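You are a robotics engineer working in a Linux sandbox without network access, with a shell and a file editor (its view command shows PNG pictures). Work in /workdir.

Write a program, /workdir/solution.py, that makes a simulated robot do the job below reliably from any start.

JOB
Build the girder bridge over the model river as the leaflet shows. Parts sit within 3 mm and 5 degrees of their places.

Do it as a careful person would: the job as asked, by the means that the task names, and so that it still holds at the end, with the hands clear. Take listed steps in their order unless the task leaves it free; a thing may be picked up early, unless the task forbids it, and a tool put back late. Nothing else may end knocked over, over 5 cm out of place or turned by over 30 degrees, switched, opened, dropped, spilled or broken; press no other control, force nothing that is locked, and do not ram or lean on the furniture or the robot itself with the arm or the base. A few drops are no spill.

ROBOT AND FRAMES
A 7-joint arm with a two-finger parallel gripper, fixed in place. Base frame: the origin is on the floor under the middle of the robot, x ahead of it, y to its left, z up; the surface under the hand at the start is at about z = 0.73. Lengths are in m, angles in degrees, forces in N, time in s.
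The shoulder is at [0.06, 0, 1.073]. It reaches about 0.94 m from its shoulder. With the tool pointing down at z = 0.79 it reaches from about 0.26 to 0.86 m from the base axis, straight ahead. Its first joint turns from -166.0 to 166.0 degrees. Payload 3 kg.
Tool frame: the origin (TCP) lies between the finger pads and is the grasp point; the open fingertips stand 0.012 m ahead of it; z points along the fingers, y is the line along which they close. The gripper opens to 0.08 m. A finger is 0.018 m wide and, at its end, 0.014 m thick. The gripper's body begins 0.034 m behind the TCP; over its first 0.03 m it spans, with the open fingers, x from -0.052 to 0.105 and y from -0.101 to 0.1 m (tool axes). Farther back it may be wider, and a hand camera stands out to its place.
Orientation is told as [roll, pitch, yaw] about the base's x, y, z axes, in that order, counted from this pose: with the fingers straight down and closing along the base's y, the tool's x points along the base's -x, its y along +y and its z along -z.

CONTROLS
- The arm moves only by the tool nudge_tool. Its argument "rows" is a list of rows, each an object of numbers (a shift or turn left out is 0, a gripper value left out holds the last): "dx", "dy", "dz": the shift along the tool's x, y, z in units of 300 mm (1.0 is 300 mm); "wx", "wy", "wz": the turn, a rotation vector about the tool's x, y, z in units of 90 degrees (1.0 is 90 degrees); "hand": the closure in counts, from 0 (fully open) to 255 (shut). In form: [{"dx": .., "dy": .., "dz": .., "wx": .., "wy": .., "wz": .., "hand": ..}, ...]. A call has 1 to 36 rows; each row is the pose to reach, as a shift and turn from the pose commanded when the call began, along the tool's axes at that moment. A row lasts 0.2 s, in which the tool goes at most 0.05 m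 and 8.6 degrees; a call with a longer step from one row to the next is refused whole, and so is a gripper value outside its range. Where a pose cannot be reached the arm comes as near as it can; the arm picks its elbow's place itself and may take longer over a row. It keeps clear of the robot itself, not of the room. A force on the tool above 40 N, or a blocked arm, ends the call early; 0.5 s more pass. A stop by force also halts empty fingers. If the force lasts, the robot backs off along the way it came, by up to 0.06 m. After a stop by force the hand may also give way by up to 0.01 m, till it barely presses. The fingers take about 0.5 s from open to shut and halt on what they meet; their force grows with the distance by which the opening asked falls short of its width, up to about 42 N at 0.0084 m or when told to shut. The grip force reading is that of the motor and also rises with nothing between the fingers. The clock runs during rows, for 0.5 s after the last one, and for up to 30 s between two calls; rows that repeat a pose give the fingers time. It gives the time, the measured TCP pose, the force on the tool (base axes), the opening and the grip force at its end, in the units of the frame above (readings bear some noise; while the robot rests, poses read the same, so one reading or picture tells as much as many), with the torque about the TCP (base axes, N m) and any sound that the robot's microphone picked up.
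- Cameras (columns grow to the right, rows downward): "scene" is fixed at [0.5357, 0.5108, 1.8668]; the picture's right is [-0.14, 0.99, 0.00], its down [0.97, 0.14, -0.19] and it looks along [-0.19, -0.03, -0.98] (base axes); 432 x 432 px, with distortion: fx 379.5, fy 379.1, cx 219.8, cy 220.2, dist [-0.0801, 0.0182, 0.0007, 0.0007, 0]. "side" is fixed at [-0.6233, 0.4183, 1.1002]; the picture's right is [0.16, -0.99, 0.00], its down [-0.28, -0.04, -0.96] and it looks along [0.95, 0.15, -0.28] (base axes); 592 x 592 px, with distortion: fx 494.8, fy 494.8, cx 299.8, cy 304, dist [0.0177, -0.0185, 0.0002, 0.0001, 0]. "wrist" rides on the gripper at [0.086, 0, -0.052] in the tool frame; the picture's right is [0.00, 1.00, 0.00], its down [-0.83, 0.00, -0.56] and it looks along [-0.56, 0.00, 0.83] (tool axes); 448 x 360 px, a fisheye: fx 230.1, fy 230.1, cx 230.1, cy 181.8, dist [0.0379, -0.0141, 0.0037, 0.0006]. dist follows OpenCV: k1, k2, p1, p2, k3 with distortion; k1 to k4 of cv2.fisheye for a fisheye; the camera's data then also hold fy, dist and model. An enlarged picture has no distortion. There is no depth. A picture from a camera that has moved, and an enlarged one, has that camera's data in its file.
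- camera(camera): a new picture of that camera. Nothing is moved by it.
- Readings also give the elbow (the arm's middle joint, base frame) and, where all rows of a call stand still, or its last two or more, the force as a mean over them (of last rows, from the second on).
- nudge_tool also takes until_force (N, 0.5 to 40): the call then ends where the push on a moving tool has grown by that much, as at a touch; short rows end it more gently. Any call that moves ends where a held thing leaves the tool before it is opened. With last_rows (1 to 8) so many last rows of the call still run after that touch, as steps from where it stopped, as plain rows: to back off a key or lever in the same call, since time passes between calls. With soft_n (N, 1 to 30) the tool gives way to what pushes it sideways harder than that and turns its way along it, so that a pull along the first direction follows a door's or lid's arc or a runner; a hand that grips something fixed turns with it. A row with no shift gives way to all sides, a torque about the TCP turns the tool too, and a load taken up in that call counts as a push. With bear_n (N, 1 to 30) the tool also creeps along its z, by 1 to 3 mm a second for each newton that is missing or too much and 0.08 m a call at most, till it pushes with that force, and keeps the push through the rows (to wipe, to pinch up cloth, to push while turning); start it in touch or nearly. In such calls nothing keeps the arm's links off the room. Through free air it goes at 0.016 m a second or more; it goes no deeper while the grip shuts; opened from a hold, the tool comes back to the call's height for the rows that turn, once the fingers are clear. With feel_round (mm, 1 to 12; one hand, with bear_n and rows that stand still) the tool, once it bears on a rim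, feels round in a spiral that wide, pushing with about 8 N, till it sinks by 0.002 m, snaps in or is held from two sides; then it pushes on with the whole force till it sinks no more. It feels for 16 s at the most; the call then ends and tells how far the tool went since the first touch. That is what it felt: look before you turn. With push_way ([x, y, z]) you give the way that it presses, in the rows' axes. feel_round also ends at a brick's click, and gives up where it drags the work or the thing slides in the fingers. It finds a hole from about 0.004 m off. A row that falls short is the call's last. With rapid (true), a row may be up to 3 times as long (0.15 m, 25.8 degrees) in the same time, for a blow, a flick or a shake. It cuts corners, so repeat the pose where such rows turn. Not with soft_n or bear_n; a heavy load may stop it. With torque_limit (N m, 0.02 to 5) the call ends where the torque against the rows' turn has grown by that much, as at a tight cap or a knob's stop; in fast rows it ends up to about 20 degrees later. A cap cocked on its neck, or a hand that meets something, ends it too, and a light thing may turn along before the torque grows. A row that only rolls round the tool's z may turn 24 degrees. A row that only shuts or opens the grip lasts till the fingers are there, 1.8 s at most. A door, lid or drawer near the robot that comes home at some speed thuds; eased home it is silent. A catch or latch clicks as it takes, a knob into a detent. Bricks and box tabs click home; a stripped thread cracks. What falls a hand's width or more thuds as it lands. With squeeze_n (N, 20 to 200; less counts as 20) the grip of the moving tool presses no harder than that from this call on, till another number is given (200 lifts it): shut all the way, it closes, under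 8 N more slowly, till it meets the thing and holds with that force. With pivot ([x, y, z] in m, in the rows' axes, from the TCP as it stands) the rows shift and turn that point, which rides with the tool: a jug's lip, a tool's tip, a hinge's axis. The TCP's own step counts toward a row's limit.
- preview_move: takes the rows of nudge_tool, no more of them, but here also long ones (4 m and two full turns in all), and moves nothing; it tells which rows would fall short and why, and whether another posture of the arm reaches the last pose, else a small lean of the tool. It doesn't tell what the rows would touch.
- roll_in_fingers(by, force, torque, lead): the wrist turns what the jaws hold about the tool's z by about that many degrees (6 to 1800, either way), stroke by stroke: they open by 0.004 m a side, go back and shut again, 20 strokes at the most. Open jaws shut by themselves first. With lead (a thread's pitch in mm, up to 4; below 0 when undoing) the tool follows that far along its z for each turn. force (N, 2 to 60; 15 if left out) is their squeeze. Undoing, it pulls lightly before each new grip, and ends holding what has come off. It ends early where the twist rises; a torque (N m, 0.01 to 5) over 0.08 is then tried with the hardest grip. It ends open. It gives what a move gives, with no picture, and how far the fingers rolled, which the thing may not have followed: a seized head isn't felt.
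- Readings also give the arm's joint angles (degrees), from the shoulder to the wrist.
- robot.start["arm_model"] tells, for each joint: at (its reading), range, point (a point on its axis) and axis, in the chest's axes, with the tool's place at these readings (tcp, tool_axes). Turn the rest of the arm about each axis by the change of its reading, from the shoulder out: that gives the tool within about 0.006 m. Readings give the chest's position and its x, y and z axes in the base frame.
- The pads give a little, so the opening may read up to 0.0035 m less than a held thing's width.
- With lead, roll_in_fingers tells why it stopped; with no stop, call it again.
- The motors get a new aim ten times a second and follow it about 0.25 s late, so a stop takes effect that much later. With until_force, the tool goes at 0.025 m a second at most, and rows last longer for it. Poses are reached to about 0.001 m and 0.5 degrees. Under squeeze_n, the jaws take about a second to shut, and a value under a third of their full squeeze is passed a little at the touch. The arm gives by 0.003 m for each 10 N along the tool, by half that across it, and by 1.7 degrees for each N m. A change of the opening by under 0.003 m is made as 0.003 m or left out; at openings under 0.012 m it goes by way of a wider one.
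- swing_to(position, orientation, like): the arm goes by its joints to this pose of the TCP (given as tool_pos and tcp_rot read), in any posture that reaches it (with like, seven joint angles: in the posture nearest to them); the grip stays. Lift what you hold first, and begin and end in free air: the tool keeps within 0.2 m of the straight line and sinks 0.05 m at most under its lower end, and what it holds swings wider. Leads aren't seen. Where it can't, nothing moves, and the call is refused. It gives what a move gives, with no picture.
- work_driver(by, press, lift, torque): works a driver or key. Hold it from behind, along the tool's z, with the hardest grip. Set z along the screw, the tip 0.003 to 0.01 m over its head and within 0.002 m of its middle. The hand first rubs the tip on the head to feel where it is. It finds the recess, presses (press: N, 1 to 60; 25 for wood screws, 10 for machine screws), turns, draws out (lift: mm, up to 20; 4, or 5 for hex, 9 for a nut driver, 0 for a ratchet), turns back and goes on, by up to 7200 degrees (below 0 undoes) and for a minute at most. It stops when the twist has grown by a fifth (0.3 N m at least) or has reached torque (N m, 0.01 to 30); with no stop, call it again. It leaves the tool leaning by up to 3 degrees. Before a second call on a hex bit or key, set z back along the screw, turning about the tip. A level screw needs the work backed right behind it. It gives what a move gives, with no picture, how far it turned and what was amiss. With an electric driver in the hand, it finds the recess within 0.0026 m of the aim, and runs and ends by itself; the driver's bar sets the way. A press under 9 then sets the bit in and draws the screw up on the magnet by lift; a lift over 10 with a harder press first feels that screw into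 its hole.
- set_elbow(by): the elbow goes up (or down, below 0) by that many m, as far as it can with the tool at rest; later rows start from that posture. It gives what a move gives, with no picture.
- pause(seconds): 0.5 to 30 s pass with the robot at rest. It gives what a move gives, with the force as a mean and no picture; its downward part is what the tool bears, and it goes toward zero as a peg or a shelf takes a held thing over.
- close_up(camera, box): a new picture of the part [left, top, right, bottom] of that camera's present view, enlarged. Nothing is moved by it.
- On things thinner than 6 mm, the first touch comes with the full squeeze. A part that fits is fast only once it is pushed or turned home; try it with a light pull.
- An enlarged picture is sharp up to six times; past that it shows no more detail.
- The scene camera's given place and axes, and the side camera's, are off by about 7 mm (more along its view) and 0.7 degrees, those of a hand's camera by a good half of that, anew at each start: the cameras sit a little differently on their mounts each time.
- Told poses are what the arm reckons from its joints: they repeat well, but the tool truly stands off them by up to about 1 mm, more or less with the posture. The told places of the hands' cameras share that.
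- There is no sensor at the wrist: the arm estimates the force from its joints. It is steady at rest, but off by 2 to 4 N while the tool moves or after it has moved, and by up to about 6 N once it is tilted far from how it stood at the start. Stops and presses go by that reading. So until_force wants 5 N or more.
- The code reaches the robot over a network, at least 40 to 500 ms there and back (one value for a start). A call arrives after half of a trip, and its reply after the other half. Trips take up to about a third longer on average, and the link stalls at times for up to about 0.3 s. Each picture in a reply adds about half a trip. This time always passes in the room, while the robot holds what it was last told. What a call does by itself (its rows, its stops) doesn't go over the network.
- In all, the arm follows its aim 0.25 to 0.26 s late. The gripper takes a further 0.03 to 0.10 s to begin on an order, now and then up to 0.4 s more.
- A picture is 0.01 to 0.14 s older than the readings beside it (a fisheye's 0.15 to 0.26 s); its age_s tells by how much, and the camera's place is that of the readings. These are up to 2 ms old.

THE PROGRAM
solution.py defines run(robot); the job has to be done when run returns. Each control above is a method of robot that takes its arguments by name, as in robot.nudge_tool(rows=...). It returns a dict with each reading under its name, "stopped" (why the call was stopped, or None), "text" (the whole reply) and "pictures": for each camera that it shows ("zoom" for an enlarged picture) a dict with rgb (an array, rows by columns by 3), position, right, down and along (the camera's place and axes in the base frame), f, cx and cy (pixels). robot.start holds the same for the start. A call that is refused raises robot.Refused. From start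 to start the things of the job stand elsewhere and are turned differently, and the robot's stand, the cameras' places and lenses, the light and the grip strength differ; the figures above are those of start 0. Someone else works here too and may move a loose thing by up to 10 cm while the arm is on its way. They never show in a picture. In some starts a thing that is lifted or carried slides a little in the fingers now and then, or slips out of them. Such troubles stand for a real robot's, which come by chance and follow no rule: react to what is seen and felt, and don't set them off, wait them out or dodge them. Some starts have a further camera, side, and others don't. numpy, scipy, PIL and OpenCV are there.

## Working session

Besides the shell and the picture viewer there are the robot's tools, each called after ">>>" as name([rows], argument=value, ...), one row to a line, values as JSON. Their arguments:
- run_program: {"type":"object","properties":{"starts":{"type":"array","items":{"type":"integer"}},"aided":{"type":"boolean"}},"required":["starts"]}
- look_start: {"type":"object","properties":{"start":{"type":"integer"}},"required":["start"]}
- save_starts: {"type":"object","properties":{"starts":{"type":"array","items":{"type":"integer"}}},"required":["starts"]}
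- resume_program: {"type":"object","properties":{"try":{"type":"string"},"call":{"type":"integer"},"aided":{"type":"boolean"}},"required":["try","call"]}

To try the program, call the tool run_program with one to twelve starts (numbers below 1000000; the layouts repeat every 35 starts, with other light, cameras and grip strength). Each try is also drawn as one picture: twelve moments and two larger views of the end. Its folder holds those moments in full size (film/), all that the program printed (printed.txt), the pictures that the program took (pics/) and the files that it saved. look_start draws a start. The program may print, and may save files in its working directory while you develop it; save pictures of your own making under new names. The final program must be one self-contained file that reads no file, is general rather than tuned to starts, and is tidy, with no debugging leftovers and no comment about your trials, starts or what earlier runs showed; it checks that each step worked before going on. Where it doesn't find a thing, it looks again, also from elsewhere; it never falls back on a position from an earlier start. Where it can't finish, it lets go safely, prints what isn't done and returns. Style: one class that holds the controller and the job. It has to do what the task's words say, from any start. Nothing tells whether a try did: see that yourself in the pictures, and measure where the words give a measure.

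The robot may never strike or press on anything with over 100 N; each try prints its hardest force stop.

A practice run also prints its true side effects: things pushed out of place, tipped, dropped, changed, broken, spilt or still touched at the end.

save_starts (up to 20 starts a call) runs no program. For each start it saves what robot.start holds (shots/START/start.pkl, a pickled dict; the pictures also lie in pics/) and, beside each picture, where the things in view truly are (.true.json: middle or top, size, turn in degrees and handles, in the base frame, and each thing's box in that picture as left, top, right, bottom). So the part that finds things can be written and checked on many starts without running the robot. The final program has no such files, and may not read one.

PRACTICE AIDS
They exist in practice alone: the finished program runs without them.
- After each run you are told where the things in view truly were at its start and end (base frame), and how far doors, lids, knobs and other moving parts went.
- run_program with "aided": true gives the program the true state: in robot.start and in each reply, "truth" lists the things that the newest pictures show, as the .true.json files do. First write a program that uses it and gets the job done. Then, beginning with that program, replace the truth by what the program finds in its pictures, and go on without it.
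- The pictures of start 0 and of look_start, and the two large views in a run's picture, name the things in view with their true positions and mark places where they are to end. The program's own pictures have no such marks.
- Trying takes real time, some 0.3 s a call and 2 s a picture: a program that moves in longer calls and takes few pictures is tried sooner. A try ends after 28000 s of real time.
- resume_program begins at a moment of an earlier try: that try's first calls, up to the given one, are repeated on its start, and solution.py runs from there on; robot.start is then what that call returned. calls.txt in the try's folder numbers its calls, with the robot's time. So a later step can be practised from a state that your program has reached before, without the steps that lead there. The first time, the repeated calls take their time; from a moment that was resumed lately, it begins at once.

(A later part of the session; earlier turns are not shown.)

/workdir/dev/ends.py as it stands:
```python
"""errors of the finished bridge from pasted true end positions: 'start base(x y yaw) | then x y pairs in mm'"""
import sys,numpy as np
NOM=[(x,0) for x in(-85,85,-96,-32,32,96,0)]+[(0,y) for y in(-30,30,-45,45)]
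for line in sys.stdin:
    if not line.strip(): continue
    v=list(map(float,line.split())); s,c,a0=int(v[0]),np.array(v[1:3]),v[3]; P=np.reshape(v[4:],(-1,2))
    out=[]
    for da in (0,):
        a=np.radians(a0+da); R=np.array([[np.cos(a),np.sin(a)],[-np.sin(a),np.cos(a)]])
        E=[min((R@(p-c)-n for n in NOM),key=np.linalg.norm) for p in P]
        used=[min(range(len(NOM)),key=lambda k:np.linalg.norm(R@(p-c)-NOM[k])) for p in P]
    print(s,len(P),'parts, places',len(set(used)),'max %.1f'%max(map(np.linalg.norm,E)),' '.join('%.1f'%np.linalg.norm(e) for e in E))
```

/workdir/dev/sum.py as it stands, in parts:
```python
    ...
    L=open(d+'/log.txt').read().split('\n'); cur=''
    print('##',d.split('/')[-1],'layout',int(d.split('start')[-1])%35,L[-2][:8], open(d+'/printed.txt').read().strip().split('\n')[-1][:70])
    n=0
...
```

>>> resume_program(try="058_start2049", call=76)

```text
start 2049: the program ran to its end; ended at 145 s after 0 calls; force stops 1, the hardest at 40 N; side effects: gb pier b is still touched; picture: runs/060_start2049/film.png
truly, at the start (base frame, m): river base middle [0.374, 0.389, 0.742], turned -149.0 degrees; stone pier middle [0.178, 0.469, 0.765], turned -121.0 degrees; pier cap middle [0.063, 0.564, 0.746], turned 50.0 degrees; plate girder middle [0.253, 0.694, 0.757], turned -31.0 degrees; cross beam middle [0.187, 0.579, 0.748], turned 44.0 degrees; cross beam middle [0.063, 0.717, 0.74], turned -52.0 degrees; bridge railing middle [0.231, 0.658, 0.758], turned -31.0 degrees; stone pier middle [0.582, -0.022, 0.762], turned -56.0 degrees; pier cap middle [0.652, 0.04, 0.746], turned -30.0 degrees; plate girder middle [0.734, 0.24, 0.757], turned -30.0 degrees; cross beam middle [0.598, 0.071, 0.748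], turned -30.0 degrees; cross beam middle [0.553, 0.097, 0.748], turned -30.0 degrees; bridge railing middle [0.713, 0.204, 0.758], turned -30.0 degrees; track deck middle [0.715, 0.139, 0.744], turned 145.0 degrees; bridge parts board middle [0.193, 0.595, 0.743], turned -31.0 degrees
truly, at the end (base frame, m): river base middle [0.373, 0.387, 0.742], turned -149.0 degrees; stone pier middle [0.3, 0.343, 0.773], turned -149.0 degrees; pier cap middle [0.063, 0.564, 0.746], turned 50.0 degrees; plate girder middle [0.253, 0.694, 0.757], turned -31.0 degrees; cross beam middle [0.187, 0.579, 0.748], turned 44.0 degrees; cross beam middle [0.063, 0.717, 0.74], turned -52.0 degrees; bridge railing middle [0.231, 0.658, 0.758], turned -31.0 degrees; stone pier middle [0.445, 0.43, 0.774], turned 31.0 degrees; pier cap middle [0.652, 0.04, 0.746], turned -30.0 degrees; plate girder middle [0.734, 0.24, 0.757], turned -30.0 degrees; cross beam middle [0.598, 0.071, 0.748], turned -30.0 degrees; cross beam middle [0.553, 0.097, 0.748], turned -30.0 degrees; bridge railing middle [0.713, 0.204, 0.758], turned -30.0 degrees; track deck middle [0.715, 0.139, 0.744], turned 145.0 degrees; bridge leaflet middle [0.688, 0.617, 0.863], turned -38.0 degrees; bridge parts board middle [0.193, 0.595, 0.743], turned -31.0 degrees
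None t: 144.7
tool_pos: [0.4451, 0.4295, 0.7846]
tcp_rot: [-1.3, -0.6, 119.9]
wrist_force: [5.7, 4.3, 6.1]
mean force: [-0.07, -0.11, 6.52]
torque: [0.05, 0.18, 1.04]
width: 0.0321
finger_force: 36.8
joint angles: [23.0, 35.5, 23.3, 119.9, -28.3, 28.4, -52.5]
elbow: [0.2729, 0.1259, 1.286]
joints allow a turn about the tool's z of: [230.0, -180.0]
the tool went since the first touch: [-0.002, -0.0037, 0.0002]
chest position: [-0.0, 0.0001, 1.0732]
chest axes: [[1.0, 0.0, 0.0], [0.0, 1.0, 0.0], [0.0,
```

```bash
cd /workdir && cp dev/solution_057.py solution.py
```

```text
(no output)
```

```bash
cd /workdir && cmp solution.py runs/058_start2053/solution.py && echo same
```

```text
same
```

>>> run_program(starts=[2054,2055,2056,2057,2058,2059,2060,2061,2062,2063,2064,2065])

```text
start 2054: the program ran to its end; ended at 516 s after 361 calls; force stops 0; side effects: none; picture: runs/061_start2054/film.png
truly, at the start (base frame, m): river base middle [0.557, 0.38, 0.742], turned 50.0 degrees; stone pier middle [0.142, 0.654, 0.765], turned 152.0 degrees; pier cap middle [0.197, 0.737, 0.746], turned 15.0 degrees; plate girder middle [0.336, 0.749, 0.757], turned -45.0 degrees; cross beam middle [0.191, 0.522, 0.748], turned -88.0 degrees; cross beam middle [0.281, 0.524, 0.748], turned -47.0 degrees; bridge railing middle [0.306, 0.719, 0.758], turned -45.0 degrees; stone pier middle [0.752, 0.07, 0.765], turned -43.0 degrees; pier cap middle [0.685, 0.129, 0.746], turned 143.0 degrees; plate girder middle [0.825, 0.293, 0.757], turned -43.0 degrees; cross beam middle [0.655, 0.159, 0.748], turned -43.0 degrees; cross beam middle [0.617, 0.194, 0.748], turned -43.0 degrees; bridge railing middle [0.797, 0.263, 0.758], turned -43.0 degrees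; track deck middle [0.753, 0.215, 0.747], turned -43.0 degrees
truly, at the end (base frame, m): river base middle [0.557, 0.38, 0.742], turned 49.0 degrees; stone pier middle [0.613, 0.446, 0.773], turned 49.0 degrees; pier cap middle [0.613, 0.445, 0.8], turned 49.0 degrees; plate girder middle [0.535, 0.4, 0.815], turned -130.0 degrees; cross beam middle [0.578, 0.405, 0.831], turned -130.0 degrees; cross beam middle [0.537, 0.357, 0.831], turned -130.0 degrees; bridge railing middle [0.524, 0.41, 0.85], turned -130.0 degrees; stone pier middle [0.502, 0.316, 0.773], turned 50.0 degrees; pier cap middle [0.502, 0.316, 0.8], turned -131.0 degrees; plate girder middle [0.581, 0.362, 0.815], turned -130.0 degrees; cross beam middle [0.62, 0.454, 0.831], turned 50.0 degrees; cross beam middle [0.496, 0.307, 0.831], turned 50.0 degrees; bridge railing middle [0.593, 0.351, 0.85], turned 50.0 degrees; track deck middle [0.558, 0.381, 0.838], turned -130.0 degrees; bridge deck board middle [0.747, 0.208, 0.743], turned -43.0 degrees; bridge leaflet middle [0.779, 0.65, 0.863], turned -49.0 degrees
Trouble: the fingers met something beside the cap.
The bridge is built.

start 2055: the program ran to its end; ended at 602 s after 356 calls; force stops 0; side effects: none; picture: runs/061_start2055/film.png
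truly, at the start (base frame, m): river base middle [0.432, 0.451, 0.742], turned 27.0 degrees; stone pier middle [0.26, 0.614, 0.765], turned 111.0 degrees; pier cap middle [0.051, 0.628, 0.746], turned 142.0 degrees; plate girder middle [0.261, 0.749, 0.757], turned -40.0 degrees; cross beam middle [0.128, 0.555, 0.748], turned 130.0 degrees; cross beam middle [0.17, 0.67, 0.748], turned -168.0 degrees; bridge railing middle [0.234, 0.717, 0.758], turned -40.0 degrees; stone pier middle [0.634, 0.076, 0.765], turned 44.0 degrees; pier cap middle [0.541, 0.132, 0.746], turned 101.0 degrees; plate girder middle [0.708, 0.328, 0.757], turned -47.0 degrees; cross beam middle [0.489, 0.2, 0.748], turned 114.0 degrees; cross beam middle [0.673, 0.116, 0.747], turned -128.0 degrees; bridge railing middle [0.677, 0.299, 0.758], turned -47.0 degrees; track deck middle [0.63, 0.255, 0.747], turned -47.0 degrees; bridge deck board middle [0.623, 0.249, 0.743], turned -47.0 degrees
truly, at the end (base frame, m): river base middle [0.432, 0.451, 0.742], turned 27.0 degrees; stone pier middle [0.356, 0.413, 0.773], turned -153.0 degrees; pier cap middle [0.508, 0.489, 0.8], turned 27.0 degrees; plate girder middle [0.418, 0.477, 0.815], turned 27.0 degrees; cross beam middle [0.403, 0.437, 0.831], turned 27.0 degrees; cross beam middle [0.518, 0.494, 0.831], turned -153.0 degrees; bridge railing middle [0.412, 0.491, 0.85], turned 27.0 degrees; stone pier middle [0.508, 0.49, 0.773], turned 27.0 degrees; pier cap middle [0.357, 0.413, 0.8], turned -153.0 degrees; plate girder middle [0.446, 0.424, 0.815], turned -153.0 degrees; cross beam middle [0.346, 0.408, 0.831], turned -153.0 degrees; cross beam middle [0.461, 0.465, 0.831], turned -153.0 degrees; bridge railing middle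 [0.453, 0.411, 0.85], turned -154.0 degrees; track deck middle [0.433, 0.451, 0.838], turned 27.0 degrees; bridge leaflet middle [0.665, 0.714, 0.863], turned -39.0 degrees; bridge deck board middle [0.623, 0.248, 0.743], turned -47.0 degrees
The bridge is built.

start 2056: the program ran to its end; ended at 462 s after 332 calls; force stops 0; side effects: none; picture: runs/061_start2056/film.png
truly, at the start (base frame, m): river base middle [0.646, 0.052, 0.742], turned -18.0 degrees; stone pier middle [0.519, 0.416, 0.765], turned 142.0 degrees; pier cap middle [0.69, 0.347, 0.746], turned -176.0 degrees; plate girder middle [0.782, 0.339, 0.757], turned -90.0 degrees; cross beam middle [0.593, 0.312, 0.748], turned 63.0 degrees; cross beam middle [0.542, 0.243, 0.748], turned -69.0 degrees; bridge railing middle [0.74, 0.339, 0.758], turned -90.0 degrees; stone pier middle [0.546, -0.342, 0.765], turned 121.0 degrees; pier cap middle [0.549, -0.26, 0.746], turned -100.0 degrees; plate girder middle [0.764, -0.269, 0.757], turned -100.0 degrees; cross beam middle [0.523, -0.177, 0.748], turned 77.0 degrees; cross beam middle [0.515, -0.213, 0.748], turned 82.0 degrees; bridge railing middle [0.723, -0.261, 0.758], turned -100.0 degrees; track deck middle [0.659, -0.25, 0.747], turned -100.0 degrees; bridge deck board middle [0.65, -0.248, 0.743], turned -100.0 degrees
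truly, at the end (base frame, m): river base middle [0.646, 0.052, 0.742], turned -18.0 degrees; stone pier middle [0.565, 0.079, 0.773], turned 162.0 degrees; pier cap middle [0.726, 0.026, 0.8], turned 162.0 degrees; plate girder middle [0.655, 0.081, 0.815], turned 162.0 degrees; cross beam middle [0.555, 0.082, 0.831], turned -18.0 degrees; cross beam middle [0.738, 0.023, 0.831], turned -18.0 degrees; bridge railing middle [0.66, 0.095, 0.85], turned -18.0 degrees; stone pier middle [0.727, 0.026, 0.773], turned 162.0 degrees; pier cap middle [0.565, 0.079, 0.8], turned -18.0 degrees; plate girder middle [0.637, 0.024, 0.815], turned 162.0 degrees; cross beam middle [0.677, 0.042, 0.831], turned 162.0 degrees; cross beam middle [0.615, 0.062, 0.831], turned 162.0 degrees; bridge railing middle [0.632, 0.01, 0.85], turned 162.0 degrees; track deck middle [0.646, 0.052, 0.838], turned -18.0 degrees; bridge leaflet middle [1.004, 0.03, 0.863], turned -89.0 degrees; bridge parts board middle [0.666, 0.34, 0.743], turned -90.0 degrees
The bridge is built.

start 2057: the program ran to its end; ended at 644 s after 415 calls; force stops 0; side effects: none; picture: runs/061_start2057/film.png
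truly, at the start (base frame, m): river base middle [0.28, 0.485, 0.742], turned 43.0 degrees; stone pier middle [0.064, 0.545, 0.765], turned -22.0 degrees; pier cap middle [-0.015, 0.644, 0.746], turned -36.0 degrees; plate girder middle [0.134, 0.8, 0.757], turned -36.0 degrees; cross beam middle [0.144, 0.645, 0.748], turned -65.0 degrees; cross beam middle [0.018, 0.759, 0.748], turned -80.0 degrees; bridge railing middle [0.11, 0.766, 0.758], turned -36.0 degrees; stone pier middle [0.537, 0.057, 0.746], turned -73.0 degrees; pier cap middle [0.435, 0.172, 0.746], turned -33.0 degrees; plate girder middle [0.595, 0.339, 0.757], turned -48.0 degrees; cross beam middle [0.413, 0.221, 0.748], turned -48.0 degrees; cross beam middle [0.378, 0.26, 0.748], turned -48.0 degrees; bridge railing middle [0.564, 0.311, 0.758], turned -48.0 degrees; track deck middle [0.515, 0.267, 0.747], turned -48.0 degrees; bridge deck board middle [0.508, 0.261, 0.743], turned -48.0 degrees
truly, at the end (base frame, m): river base middle [0.28, 0.48, 0.742], turned 42.0 degrees; stone pier middle [0.216, 0.424, 0.773], turned 42.0 degrees; pier cap middle [0.343, 0.537, 0.8], turned -139.0 degrees; plate girder middle [0.26, 0.503, 0.815], turned -138.0 degrees; cross beam middle [0.352, 0.544, 0.831], turned -138.0 degrees; cross beam middle [0.305, 0.502, 0.831], turned -138.0 degrees; bridge railing middle [0.25, 0.514, 0.85], turned -139.0 degrees; stone pier middle [0.343, 0.537, 0.773], turned 42.0 degrees; pier cap middle [0.216, 0.424, 0.8], turned 41.0 degrees; plate girder middle [0.3, 0.459, 0.815], turned -139.0 degrees; cross beam middle [0.257, 0.46, 0.831], turned 41.0 degrees; cross beam middle [0.208, 0.417, 0.831], turned 42.0 degrees; bridge railing middle [0.31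, 0.447, 0.85], turned -139.0 degrees; track deck middle [0.28, 0.481, 0.838], turned 41.0 degrees; bridge leaflet middle [0.568, 0.674, 0.863], turned -42.0 degrees; bridge parts board middle [0.067, 0.706, 0.743], turned -36.0 degrees
Trouble: the arm fell short of its aim.
The bridge is built.

start 2058: the program ran to its end; ended at 773 s after 434 calls; force stops 0; side effects: none; picture: runs/061_start2058/film.png
truly, at the start (base frame, m): river base middle [0.436, 0.424, 0.742], turned -152.0 degrees; stone pier middle [0.084, 0.741, 0.764], turned 64.0 degrees; pier cap middle [0.107, 0.616, 0.746], turned -50.0 degrees; plate girder middle [0.29, 0.73, 0.757], turned -50.0 degrees; cross beam middle [0.241, 0.645, 0.748], turned 19.0 degrees; cross beam middle [0.162, 0.511, 0.748], turned 121.0 degrees; bridge railing middle [0.257, 0.704, 0.758], turned -50.0 degrees; stone pier middle [0.625, 0.037, 0.765], turned 138.0 degrees; pier cap middle [0.618, 0.105, 0.746], turned -44.0 degrees; plate girder middle [0.745, 0.279, 0.757], turned -44.0 degrees; cross beam middle [0.557, 0.133, 0.748], turned -61.0 degrees; cross beam middle [0.503, 0.196, 0.748], turned -1.0 degrees; bridge railing middle [0.716, 0.249, 0.758], turned -44.0 degrees; track deck middle [0.671, 0.202, 0.747], turned -44.0 degrees; bridge deck board middle [0.665, 0.196, 0.743], turned -44.0 degrees; bridge parts board middle [0.2, 0.656, 0.743], turned -50.0 degrees
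truly, at the end (base frame, m): river base middle [0.436, 0.424, 0.742], turned -152.0 degrees; stone pier middle [0.511, 0.464, 0.773], turned 28.0 degrees; pier cap middle [0.361, 0.384, 0.8], turned -151.0 degrees; plate girder middle [0.422, 0.451, 0.815], turned 28.0 degrees; cross beam middle [0.408, 0.409, 0.831], turned 28.0 degrees; cross beam middle [0.352, 0.379, 0.831], turned 28.0 degrees; bridge railing middle [0.415, 0.464, 0.85], turned -152.0 degrees; stone pier middle [0.361, 0.384, 0.773], turned -152.0 degrees; pier cap middle [0.51, 0.465, 0.8], turned 28.0 degrees; plate girder middle [0.45, 0.398, 0.815], turned -152.0 degrees; cross beam middle [0.464, 0.44, 0.831], turned 29.0 degrees; cross beam middle [0.521, 0.47, 0.831], turned 28.0 degrees; bridge railing middle [0.457, 0.384, 0.85], turned 28.0 degrees; track deck middle [0.436, 0.424, 0.838], turned 28.0 degrees; bridge leaflet middle [0.706, 0.683, 0.863], turned -55.0 degrees; bridge deck board middle [0.666, 0.196, 0.743], turned -44.0 degrees
Trouble: the girder has slipped from the fingers.
The bridge is built.

start 2059: the program ran to its end; ended at 498 s after 349 calls; force stops 0; side effects: none; picture: runs/061_start2059/film.png
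truly, at the start (base frame, m): river base middle [0.45, 0.462, 0.742], turned -52.0 degrees; stone pier middle [0.073, 0.683, 0.765], turned -56.0 degrees; pier cap middle [0.12, 0.535, 0.746], turned 39.0 degrees; plate girder middle [0.293, 0.723, 0.757], turned -47.0 degrees; cross beam middle [0.212, 0.632, 0.748], turned 65.0 degrees; cross beam middle [0.252, 0.525, 0.748], turned -57.0 degrees; bridge railing middle [0.263, 0.695, 0.758], turned -47.0 degrees; stone pier middle [0.673, 0.069, 0.765], turned 114.0 degrees; pier cap middle [0.609, 0.125, 0.746], turned -46.0 degrees; plate girder middle [0.741, 0.295, 0.757], turned -46.0 degrees; cross beam middle [0.523, 0.138, 0.748], turned -31.0 degrees; cross beam middle [0.602, 0.236, 0.748], turned -40.0 degrees; bridge railing middle [0.712, 0.266, 0.758], turned -46.0 degrees; track deck middle [0.734, 0.147, 0.743], turned -40.0 degrees; bridge parts board middle [0.209, 0.644, 0.743], turned -47.0 degrees
truly, at the end (base frame, m): river base middle [0.45, 0.462, 0.742], turned -52.0 degrees; stone pier middle [0.398, 0.53, 0.773], turned -52.0 degrees; pier cap middle [0.398, 0.53, 0.8], turned -53.0 degrees; plate girder middle [0.474, 0.48, 0.815], turned -53.0 degrees; cross beam middle [0.43, 0.488, 0.831], turned -53.0 degrees; cross beam middle [0.392, 0.539, 0.831], turned -53.0 degrees; bridge railing middle [0.486, 0.489, 0.85], turned -53.0 degrees; stone pier middle [0.502, 0.395, 0.773], turned 128.0 degrees; pier cap middle [0.501, 0.395, 0.8], turned -52.0 degrees; plate girder middle [0.426, 0.444, 0.815], turned -53.0 degrees; cross beam middle [0.469, 0.437, 0.831], turned -53.0 degrees; cross beam middle [0.508, 0.386, 0.831], turned -53.0 degrees; bridge railing middle [0.414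, 0.435, 0.85], turned -53.0 degrees; track deck middle [0.45, 0.462, 0.838], turned 127.0 degrees; bridge leaflet middle [0.701, 0.664, 0.863], turned -58.0 degrees; bridge parts board middle [0.209, 0.644, 0.743], turned -47.0 degrees
The bridge is built.

start 2060: the program ran to its end; ended at 529 s after 376 calls; force stops 0; side effects: none; picture: runs/061_start2060/film.png
truly, at the start (base frame, m): river base middle [0.319, 0.424, 0.742], turned 51.0 degrees; stone pier middle [0.018, 0.698, 0.765], turned -51.0 degrees; pier cap middle [-0.004, 0.58, 0.746], turned -160.0 degrees; plate girder middle [0.21, 0.697, 0.757], turned -51.0 degrees; cross beam middle [0.191, 0.582, 0.748], turned -123.0 degrees; cross beam middle [0.086, 0.474, 0.748], turned 72.0 degrees; bridge railing middle [0.177, 0.671, 0.758], turned -51.0 degrees; stone pier middle [0.554, 0.077, 0.765], turned -146.0 degrees; pier cap middle [0.444, 0.062, 0.746], turned -144.0 degrees; plate girder middle [0.578, 0.292, 0.757], turned -43.0 degrees; cross beam middle [0.406, 0.16, 0.748], turned -43.0 degrees; cross beam middle [0.338, 0.17, 0.748], turned -47.0 degrees; bridge railing middle [0.549, 0.262, 0.758], turned -43.0 degrees; track deck middle [0.504, 0.214, 0.747], turned -43.0 degrees; bridge parts board middle [0.12, 0.624, 0.743], turned -51.0 degrees
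truly, at the end (base frame, m): river base middle [0.319, 0.423, 0.742], turned 50.0 degrees; stone pier middle [0.264, 0.358, 0.773], turned -130.0 degrees; pier cap middle [0.373, 0.488, 0.8], turned -130.0 degrees; plate girder middle [0.296, 0.442, 0.815], turned -130.0 degrees; cross beam middle [0.381, 0.496, 0.831], turned -130.0 degrees; cross beam middle [0.298, 0.398, 0.831], turned 50.0 degrees; bridge railing middle [0.285, 0.451, 0.85], turned -130.0 degrees; stone pier middle [0.373, 0.489, 0.773], turned -130.0 degrees; pier cap middle [0.264, 0.358, 0.8], turned -130.0 degrees; plate girder middle [0.342, 0.403, 0.815], turned -130.0 degrees; cross beam middle [0.34, 0.447, 0.831], turned 50.0 degrees; cross beam middle [0.257, 0.349, 0.831], turned 50.0 degrees; bridge railing middle [0.354, 0.394, 0.85], turned -130.0 degrees; track deck middle [0.319, 0.422, 0.838], turned -130.0 degrees; bridge leaflet middle [0.607, 0.573, 0.863], turned -49.0 degrees; bridge parts board middle [0.12, 0.624, 0.743], turned -51.0 degrees
Trouble: the cross beam has slipped from the fingers.
The bridge is built.

start 2061: the program ran to its end; ended at 554 s after 367 calls; force stops 0; side effects: none; picture: runs/061_start2061/film.png
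truly, at the start (base frame, m): river base middle [0.466, 0.444, 0.742], turned -43.0 degrees; stone pier middle [0.145, 0.569, 0.765], turned 18.0 degrees; pier cap middle [0.281, 0.574, 0.746], turned 83.0 degrees; plate girder middle [0.3, 0.753, 0.757], turned -41.0 degrees; cross beam middle [0.208, 0.489, 0.748], turned -27.0 degrees; cross beam middle [0.14, 0.786, 0.736], turned 132.0 degrees; bridge railing middle [0.273, 0.721, 0.758], turned -41.0 degrees; stone pier middle [0.653, 0.036, 0.765], turned 57.0 degrees; pier cap middle [0.593, 0.11, 0.746], turned -47.0 degrees; plate girder middle [0.73, 0.277, 0.757], turned -47.0 degrees; cross beam middle [0.493, 0.147, 0.748], turned 39.0 degrees; cross beam middle [0.513, 0.222, 0.748], turned -162.0 degrees; bridge railing middle [0.7, 0.249, 0.758], turned -47.0 degrees; track deck middle [0.652, 0.204, 0.747], turned -47.0 degrees; bridge parts board middle [0.224, 0.666, 0.743], turned -41.0 degrees
truly, at the end (base frame, m): river base middle [0.466, 0.444, 0.742], turned -43.0 degrees; stone pier middle [0.404, 0.503, 0.773], turned -43.0 degrees; pier cap middle [0.405, 0.503, 0.8], turned -43.0 degrees; plate girder middle [0.446, 0.423, 0.815], turned -43.0 degrees; cross beam middle [0.397, 0.51, 0.831], turned -44.0 degrees; cross beam middle [0.444, 0.467, 0.831], turned -44.0 degrees; bridge railing middle [0.437, 0.412, 0.85], turned -43.0 degrees; stone pier middle [0.528, 0.386, 0.773], turned 137.0 degrees; pier cap middle [0.529, 0.386, 0.8], turned -43.0 degrees; plate girder middle [0.488, 0.466, 0.815], turned -43.0 degrees; cross beam middle [0.49, 0.422, 0.831], turned -44.0 degrees; cross beam middle [0.537, 0.378, 0.831], turned 137.0 degrees; bridge railing middle [0.497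, 0.477, 0.85], turned -44.0 degrees; track deck middle [0.468, 0.444, 0.838], turned -44.0 degrees; bridge leaflet middle [0.697, 0.643, 0.863], turned -40.0 degrees; bridge deck board middle [0.646, 0.198, 0.743], turned -47.0 degrees
The bridge is built.

start 2062: the program ran to its end; ended at 551 s after 343 calls; force stops 0; side effects: none; picture: runs/061_start2062/film.png
truly, at the start (base frame, m): river base middle [0.382, 0.464, 0.742], turned 54.0 degrees; stone pier middle [-0.019, 0.701, 0.764], turned -176.0 degrees; pier cap middle [0.076, 0.643, 0.746], turned -50.0 degrees; plate girder middle [0.258, 0.759, 0.757], turned -50.0 degrees; cross beam middle [0.145, 0.709, 0.748], turned 59.0 degrees; cross beam middle [0.218, 0.599, 0.748], turned 165.0 degrees; bridge railing middle [0.226, 0.732, 0.758], turned -50.0 degrees; stone pier middle [0.594, 0.135, 0.765], turned -50.0 degrees; pier cap middle [0.519, 0.164, 0.746], turned -81.0 degrees; plate girder middle [0.697, 0.347, 0.757], turned -50.0 degrees; cross beam middle [0.51, 0.237, 0.748], turned -50.0 degrees; cross beam middle [0.477, 0.277, 0.748], turned -50.0 degrees; bridge railing middle [0.664, 0.32, 0.758], turned -50.0 degrees; track deck middle [0.614, 0.279, 0.747], turned -50.0 degrees; bridge parts board middle [0.169, 0.684, 0.743], turned -50.0 degrees
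truly, at the end (base frame, m): river base middle [0.382, 0.464, 0.742], turned 54.0 degrees; stone pier middle [0.433, 0.533, 0.773], turned -126.0 degrees; pier cap middle [0.433, 0.532, 0.8], turned -126.0 degrees; plate girder middle [0.358, 0.482, 0.815], turned -127.0 degrees; cross beam middle [0.402, 0.49, 0.831], turned 53.0 degrees; cross beam middle [0.44, 0.541, 0.831], turned -126.0 degrees; bridge railing middle [0.347, 0.491, 0.85], turned -127.0 degrees; stone pier middle [0.331, 0.396, 0.773], turned 54.0 degrees; pier cap middle [0.332, 0.396, 0.8], turned 54.0 degrees; plate girder middle [0.407, 0.446, 0.815], turned -126.0 degrees; cross beam middle [0.364, 0.438, 0.831], turned 54.0 degrees; cross beam middle [0.325, 0.387, 0.831], turned 54.0 degrees; bridge railing middle [0.419, 0.437, 0.85], turned -127.0 degrees; track deck middle [0.383, 0.464, 0.838], turned -127.0 degrees; bridge leaflet middle [0.705, 0.68, 0.863], turned -61.0 degrees; bridge parts board middle [0.169, 0.684, 0.743], turned -50.0 degrees
The bridge is built.

start 2063: the program ran to its end; ended at 629 s after 369 calls; force stops 0; side effects: none; picture: runs/061_start2063/film.png
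truly, at the start (base frame, m): river base middle [0.317, 0.364, 0.742], turned -150.0 degrees; stone pier middle [0.131, 0.638, 0.765], turned -147.0 degrees; pier cap middle [0.022, 0.501, 0.746], turned -39.0 degrees; plate girder middle [0.232, 0.661, 0.757], turned -54.0 degrees; cross beam middle [0.125, 0.575, 0.748], turned 35.0 degrees; cross beam middle [0.031, 0.662, 0.748], turned -59.0 degrees; bridge railing middle [0.198, 0.637, 0.758], turned -54.0 degrees; stone pier middle [0.561, -0.037, 0.765], turned 157.0 degrees; pier cap middle [0.54, 0.061, 0.746], turned -51.0 degrees; plate girder middle [0.687, 0.219, 0.757], turned -51.0 degrees; cross beam middle [0.5, 0.11, 0.748], turned -51.0 degrees; cross beam middle [0.438, 0.125, 0.748], turned 138.0 degrees; bridge railing middle [0.655, 0.193, 0.758], turned -51.0 degrees; track deck middle [0.605, 0.151, 0.747], turned -51.0 degrees; bridge deck board middle [0.598, 0.146, 0.743], turned -51.0 degrees; bridge leaflet middle [0.707, 0.536, 0.863], turned -32.0 degrees
truly, at the end (base frame, m): river base middle [0.317, 0.365, 0.742], turned -150.0 degrees; stone pier middle [0.244, 0.322, 0.773], turned -150.0 degrees; pier cap middle [0.243, 0.322, 0.8], turned -150.0 degrees; plate girder middle [0.331, 0.338, 0.815], turned -150.0 degrees; cross beam middle [0.233, 0.315, 0.831], turned 30.0 degrees; cross beam middle [0.344, 0.379, 0.831], turned -150.0 degrees; bridge railing middle [0.34, 0.324, 0.85], turned -150.0 degrees; stone pier middle [0.39, 0.407, 0.773], turned -150.0 degrees; pier cap middle [0.39, 0.407, 0.8], turned 30.0 degrees; plate girder middle [0.301, 0.39, 0.815], turned 30.0 degrees; cross beam middle [0.288, 0.348, 0.831], turned 30.0 degrees; cross beam middle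 [0.4, 0.411, 0.831], turned -150.0 degrees; bridge railing middle [0.295, 0.403, 0.85], turned 30.0 degrees; track deck middle [0.317, 0.364, 0.838], turned 30.0 degrees; bridge parts board middle [0.138, 0.593, 0.743], turned -54.0 degrees; bridge leaflet middle [0.707, 0.536, 0.863], turned -32.0 degrees
The bridge is built.

start 2064: the program ran to its end; ended at 600 s after 360 calls; force stops 0; side effects: none; picture: runs/061_start2064/film.png
truly, at the start (base frame, m): river base middle [0.506, 0.525, 0.742], turned -40.0 degrees; stone pier middle [0.068, 0.753, 0.746], turned -46.0 degrees; pier cap middle [0.15, 0.617, 0.746], turned -60.0 degrees; plate girder middle [0.316, 0.76, 0.757], turned -47.0 degrees; cross beam middle [0.198, 0.746, 0.748], turned -165.0 degrees; cross beam middle [0.252, 0.54, 0.748], turned 26.0 degrees; bridge railing middle [0.286, 0.731, 0.758], turned -47.0 degrees; stone pier middle [0.647, 0.137, 0.765], turned 15.0 degrees; pier cap middle [0.512, 0.224, 0.746], turned -150.0 degrees; plate girder middle [0.777, 0.339, 0.757], turned -45.0 degrees; cross beam middle [0.603, 0.211, 0.748], turned -45.0 degrees; cross beam middle [0.549, 0.305, 0.74], turned -48.0 degrees; bridge railing middle [0.748, 0.31, 0.758], turned -45.0 degrees; track deck middle [0.788, 0.183, 0.743], turned 128.0 degrees; bridge parts board middle [0.232, 0.68, 0.743], turned -47.0 degrees
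truly, at the end (base frame, m): river base middle [0.506, 0.525, 0.742], turned -40.0 degrees; stone pier middle [0.44, 0.579, 0.773], turned 140.0 degrees; pier cap middle [0.44, 0.579, 0.8], turned -40.0 degrees; plate girder middle [0.525, 0.547, 0.815], turned -40.0 degrees; cross beam middle [0.481, 0.544, 0.831], turned 140.0 degrees; cross beam middle [0.432, 0.586, 0.831], turned -40.0 degrees; bridge railing middle [0.535, 0.559, 0.85], turned -40.0 degrees; stone pier middle [0.571, 0.47, 0.773], turned -40.0 degrees; pier cap middle [0.571, 0.47, 0.8], turned 140.0 degrees; plate girder middle [0.486, 0.501, 0.815], turned -40.0 degrees; cross beam middle [0.53, 0.503, 0.831], turned -40.0 degrees; cross beam middle [0.579, 0.462, 0.831], turned -40.0 degrees; bridge railing middle [0.477, 0.489, 0.85], turned -40.0 degrees; track deck middle [0.506, 0.524, 0.838], turned 140.0 degrees; bridge parts board middle [0.232, 0.68, 0.743], turned -47.0 degrees; bridge leaflet middle [0.752, 0.703, 0.863], turned -32.0 degrees
The bridge is built.

start 2065: the program ran to its end; ended at 631 s after 385 calls; force stops 0; side effects: none; picture: runs/061_start2065/film.png
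truly, at the start (base frame, m): river base middle [0.358, 0.445, 0.742], turned 37.0 degrees; stone pier middle [0.019, 0.767, 0.765], turned -54.0 degrees; pier cap middle [0.136, 0.681, 0.746], turned -162.0 degrees; plate girder middle [0.126, 0.832, 0.757], turned -40.0 degrees; cross beam middle [-0.055, 0.657, 0.748], turned -64.0 degrees; cross beam middle [0.06, 0.56, 0.748], turned -31.0 degrees; bridge railing middle [0.099, 0.8, 0.758], turned -40.0 degrees; stone pier middle [0.594, 0.088, 0.746], turned 146.0 degrees; pier cap middle [0.487, 0.171, 0.746], turned -44.0 degrees; plate girder middle [0.615, 0.345, 0.757], turned -44.0 degrees; cross beam middle [0.442, 0.215, 0.748], turned -44.0 degrees; cross beam middle [0.365, 0.215, 0.748], turned -60.0 degrees; bridge railing middle [0.586, 0.315, 0.758], turned -44.0 degrees; track deck middle [0.54, 0.268, 0.747], turned -44.0 degrees; bridge deck board middle [0.534, 0.262, 0.743], turned -44.0 degrees
truly, at the end (base frame, m): river base middle [0.358, 0.445, 0.742], turned 37.0 degrees; stone pier middle [0.29, 0.394, 0.773], turned -143.0 degrees; pier cap middle [0.427, 0.495, 0.8], turned -143.0 degrees; plate girder middle [0.34, 0.468, 0.815], turned -143.0 degrees; cross beam middle [0.384, 0.463, 0.831], turned -143.0 degrees; cross beam middle [0.333, 0.425, 0.831], turned -143.0 degrees; bridge railing middle [0.331, 0.48, 0.85], turned -143.0 degrees; stone pier middle [0.426, 0.495, 0.773], turned 37.0 degrees; pier cap middle [0.29, 0.394, 0.8], turned 37.0 degrees; plate girder middle [0.376, 0.42, 0.815], turned -143.0 degrees; cross beam middle [0.435, 0.501, 0.831], turned 37.0 degrees; cross beam middle [0.281, 0.386, 0.831], turned 37.0 degrees; bridge railing middle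 [0.385, 0.408, 0.85], turned -143.0 degrees; track deck middle [0.358, 0.443, 0.838], turned -143.0 degrees; bridge leaflet middle [0.643, 0.626, 0.863], turned -33.0 degrees; bridge deck board middle [0.534, 0.262, 0.743], turned -44.0 degrees
The bridge is built.
```

```bash
cd /workdir && python dev/ends.py <<'E'
2054 557 380 49 613 446 613 445 535 400 578 405 537 357 524 410 502 316 502 316 581 362 620 454 496 307 593 351 558 381
2055 432 451 27 356 413 508 489 418 477 403 437 518 494 412 491 508 490 357 413 446 424 346 408 461 465 453 411 433 451
2056 646 52 -18 565 79 726 26 655 81 555 82 738 23 660 95 727 26 565 79 637 24 677 42 615 62 632 10 646 52
2057 280 480 42 216 424 343 537 260 503 352 544 305 502 250 514 343 537 216 424 300 459 257 460 208 417 310 447 280 481
2058 436 424 -152 511 464 361 384 422 451 408 409 352 379 415 464 361 384 510 465 450 398 464 440 521 470 457 384 436 424
2059 450 462 -52 398 530 398 530 474 480 430 488 392 539 486 489 502 395 501 395 426 444 469 437 508 386 414 435 450 462
2060 319 423 50 264 358 373 488 296 442 381 496 298 398 285 451 373 489 264 358 342 403 340 447 257 349 354 394 319 422
2061 466 444 -43 404 503 405 503 446 423 397 510 444 467 437 412 528 386 529 386 488 466 490 422 537 378 497 477 468 444
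2062 382 464 54 433 533 433 532 358 482 402 490 440 541 347 491 331 396 332 396 407 446 364 438 325 387 419 437 383 464
2063 317 365 -150 244 322 243 322 331 338 233 315 344 379 340 324 390 407 390 407 301 390 288 348 400 411 295 403 317 364
2064 506 525 -40 440 579 440 579 525 547 481 544 432 586 535 559 571 470 571 470 486 501 530 503 579 462 477 489 506 524
2065 358 445 37 290 394 427 495 340 468 384 463 333 425 331 480 426 495 290 394 376 420 435 501 281 386 385 408 358 443
E
cmp solution.py runs/061_start2065/solution.py && cmp solution.py runs/057_start2032/solution.py && cmp solution.py <(cat src/*.py) && echo "final build in place"
grep -n "^import\|^from\|^class \|^def run" solution.py; echo "--- file access / leftovers:"; grep -n -i "open(\|pickle\|truth\|imwrite\|imread\|np.load\|np.save\|debug\|TODO\|trial" solution.py; echo "--- comments:"; grep -n "#" solution.py | cut -c1-150 | grep -v -- "-----"; echo "--- troubles:"; grep -H Trouble runs/05[78]_start*/printed.txt runs/061_start*/printed.txt | sed 's#runs/0.._start##; s#/printed.txt##'
```

```text
2054 13 parts, places 11 max 2.2 1.9 0.9 0.7 0.8 1.5 1.1 0.8 0.8 2.2 1.5 2.1 2.1 1.4
2055 13 parts, places 11 max 1.0 0.6 0.6 0.8 0.7 0.7 0.4 0.5 0.9 0.5 0.7 0.7 0.6 1.0
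2056 13 parts, places 11 max 1.0 0.8 0.9 0.5 0.5 1.0 0.2 0.3 0.8 0.6 0.6 0.6 0.8 0.0
2057 13 parts, places 11 max 1.6 1.2 0.2 0.7 0.7 1.4 0.6 0.2 1.2 1.3 1.6 1.4 0.5 1.0
2058 13 parts, places 11 max 1.5 0.1 0.1 0.5 0.3 0.8 0.3 0.1 1.5 0.5 1.0 1.0 0.3 0.0
2059 13 parts, places 11 max 1.7 1.1 1.1 0.6 0.8 1.7 0.9 0.3 1.3 0.6 0.7 1.2 0.9 0.0
2060 13 parts, places 11 max 1.1 0.4 0.6 0.3 0.6 0.6 1.0 1.1 0.4 0.7 0.7 0.5 0.5 1.0
2061 13 parts, places 11 max 2.0 1.0 1.6 1.0 1.3 1.8 1.9 0.2 0.8 1.5 0.6 1.0 0.3 2.0
2062 13 parts, places 11 max 1.7 1.1 1.3 0.5 1.2 1.7 1.5 1.3 0.8 0.8 0.8 0.9 0.8 1.0
2063 13 parts, places 11 max 2.2 0.8 0.6 1.4 2.2 2.1 2.1 0.8 0.8 1.4 1.6 2.0 1.1 1.0
2064 13 parts, places 11 max 1.6 1.1 1.1 1.0 1.6 0.8 0.5 0.4 0.4 1.2 1.5 1.4 1.5 1.0
2065 13 parts, places 11 max 2.0 0.2 1.6 1.0 1.3 0.9 0.9 1.2 0.2 1.0 1.8 1.3 1.1 2.0
final build in place
7:from functools import cache, partial
8:from itertools import product
9:from types import SimpleNamespace as Record
11:import cv2
12:import numpy as np
13:from scipy.spatial.transform import Rotation
904:class BridgeBuilder:
1760:def run(robot):
--- file access / leftovers:
--- comments:
199:# A tint holds the ranges of log(red / green), log(blue / green) and log(green), less those of wood.
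208:# Each part lies along its x, is gripped across its y and has its lowest point at z = 0.
248:# Doubts: shifts along and turns about three axes.
422:            # Wood in a glare looks as pale as the palest parts.
439:            # Wood on wood is told by its edges rather than by its colour.
457:    # Only the edges that run from pad to pad show such a slide well, so they count several times.
692:    # A sideways lean swings the wrist's hinge round, which the last joint has to make up for.
765:        # Over the girders there is room only for a shallow grip, and between the railings only for one by the rails.
773:    # A railing's top bar must not get behind the pads, where it may wedge.
816:        # The jaws don't square a plate by its edges, and the camera has to face it to tell how it hangs.
832:            # The camera has to see the held part well, and of a plain railing also the face of its end.
852:# The leaflet's steps: each part with its place on the base and the depth to which it engages.
865:# Parts of the wrist camera's view.
873:# Ways for a part to lie: its roll, its pitch and the height of its lowest point over the table.
1020:                # A part that hangs on its end may slide down a long way before it leaves the fingers.
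1151:                # Its outline looks much the same the other way round.
1227:                # Until the hand has been there, a holder is very likely to hold its part.
1235:                # From afar, shadows make a part seem to have sunk into what it rests on.
1392:            # A long, thin part that stands on its end may topple, and should then come to lie on a board, within reach.
1503:            # From afar, it is easily taken for one that lies the other way round.
1565:        # Jaws that come at a slant may square the part only once it is lifted.
1579:            # From above, a railing's bars show only how it lies sideways; a slide shows on the face of its end.
1588:        # The jaws centre what they hold, which shows where their middle truly is.
1610:            # Lengthwise, a push on one side shears the deck, so there the railing's own offset counts.
1660:            # The fingertips have come down on the girders, and would drag them over as they open.
--- troubles:
2032:Trouble: the pier has slipped from the fingers.
2032:Trouble: the cap has slipped from the fingers.
2033:Trouble: the cap has slipped from the fingers.
2037:Trouble: the cross beam is not where it was.
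2042:Trouble: the track has slipped from the fingers.
2042:Trouble: the track is not where it was.
2044:Trouble: the cap is not where it was.
2045:Trouble: the arm fell short of its aim.
2045:Trouble: the track has slipped from the fingers.
2046:Trouble: the fingers did not close on the cap.
2047:Trouble: the cap has slipped from the fingers.
2054:Trouble: the fingers met something beside the cap.
2057:Trouble: the arm fell short of its aim.
2058:Trouble: the girder has slipped from the fingers.
2060:Trouble: the cross beam has slipped from the fingers.
```

View /workdir/runs/061_start2058/film.png

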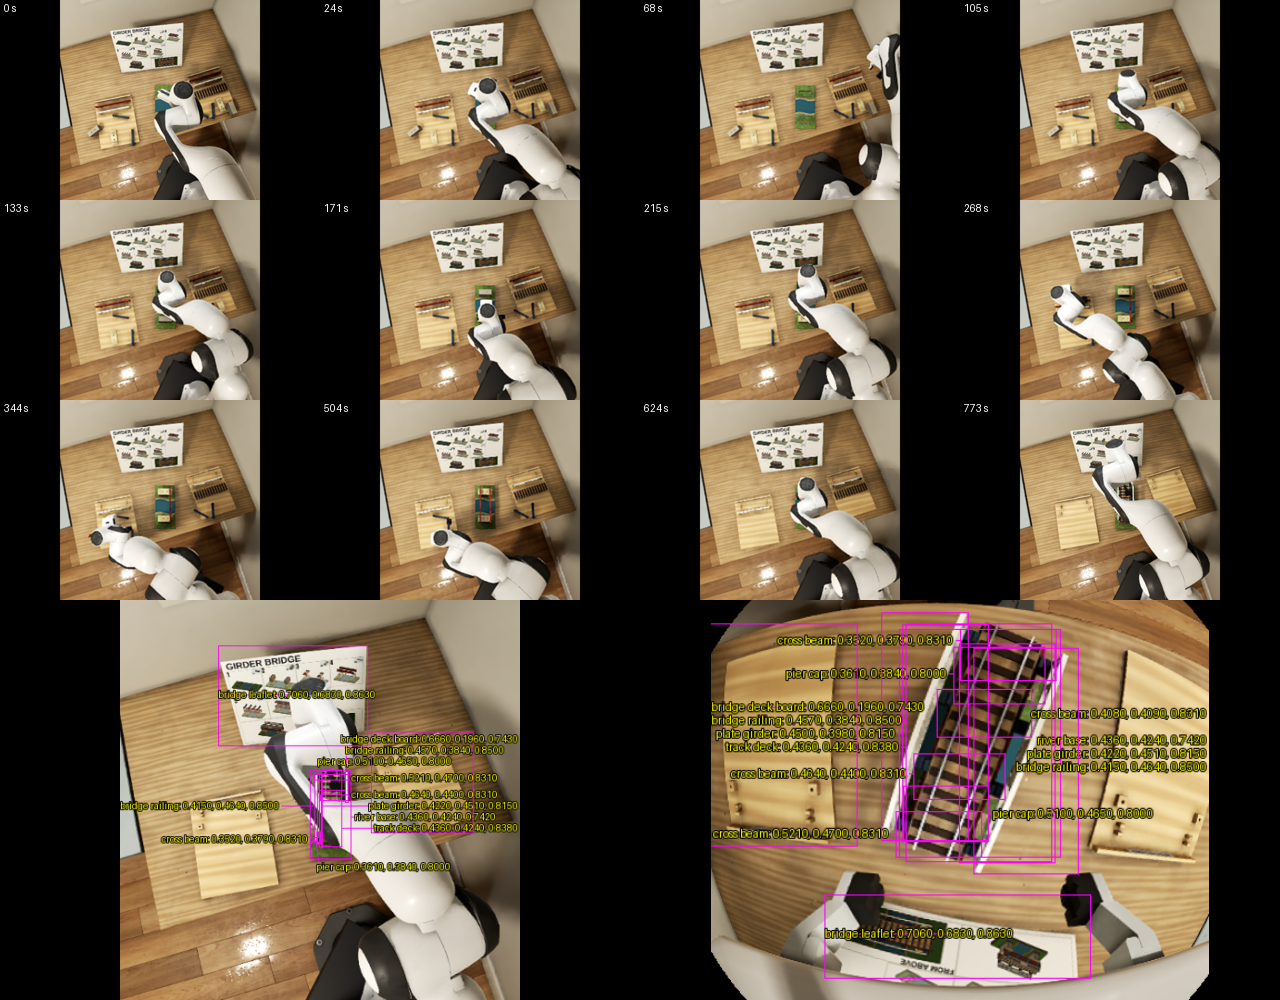

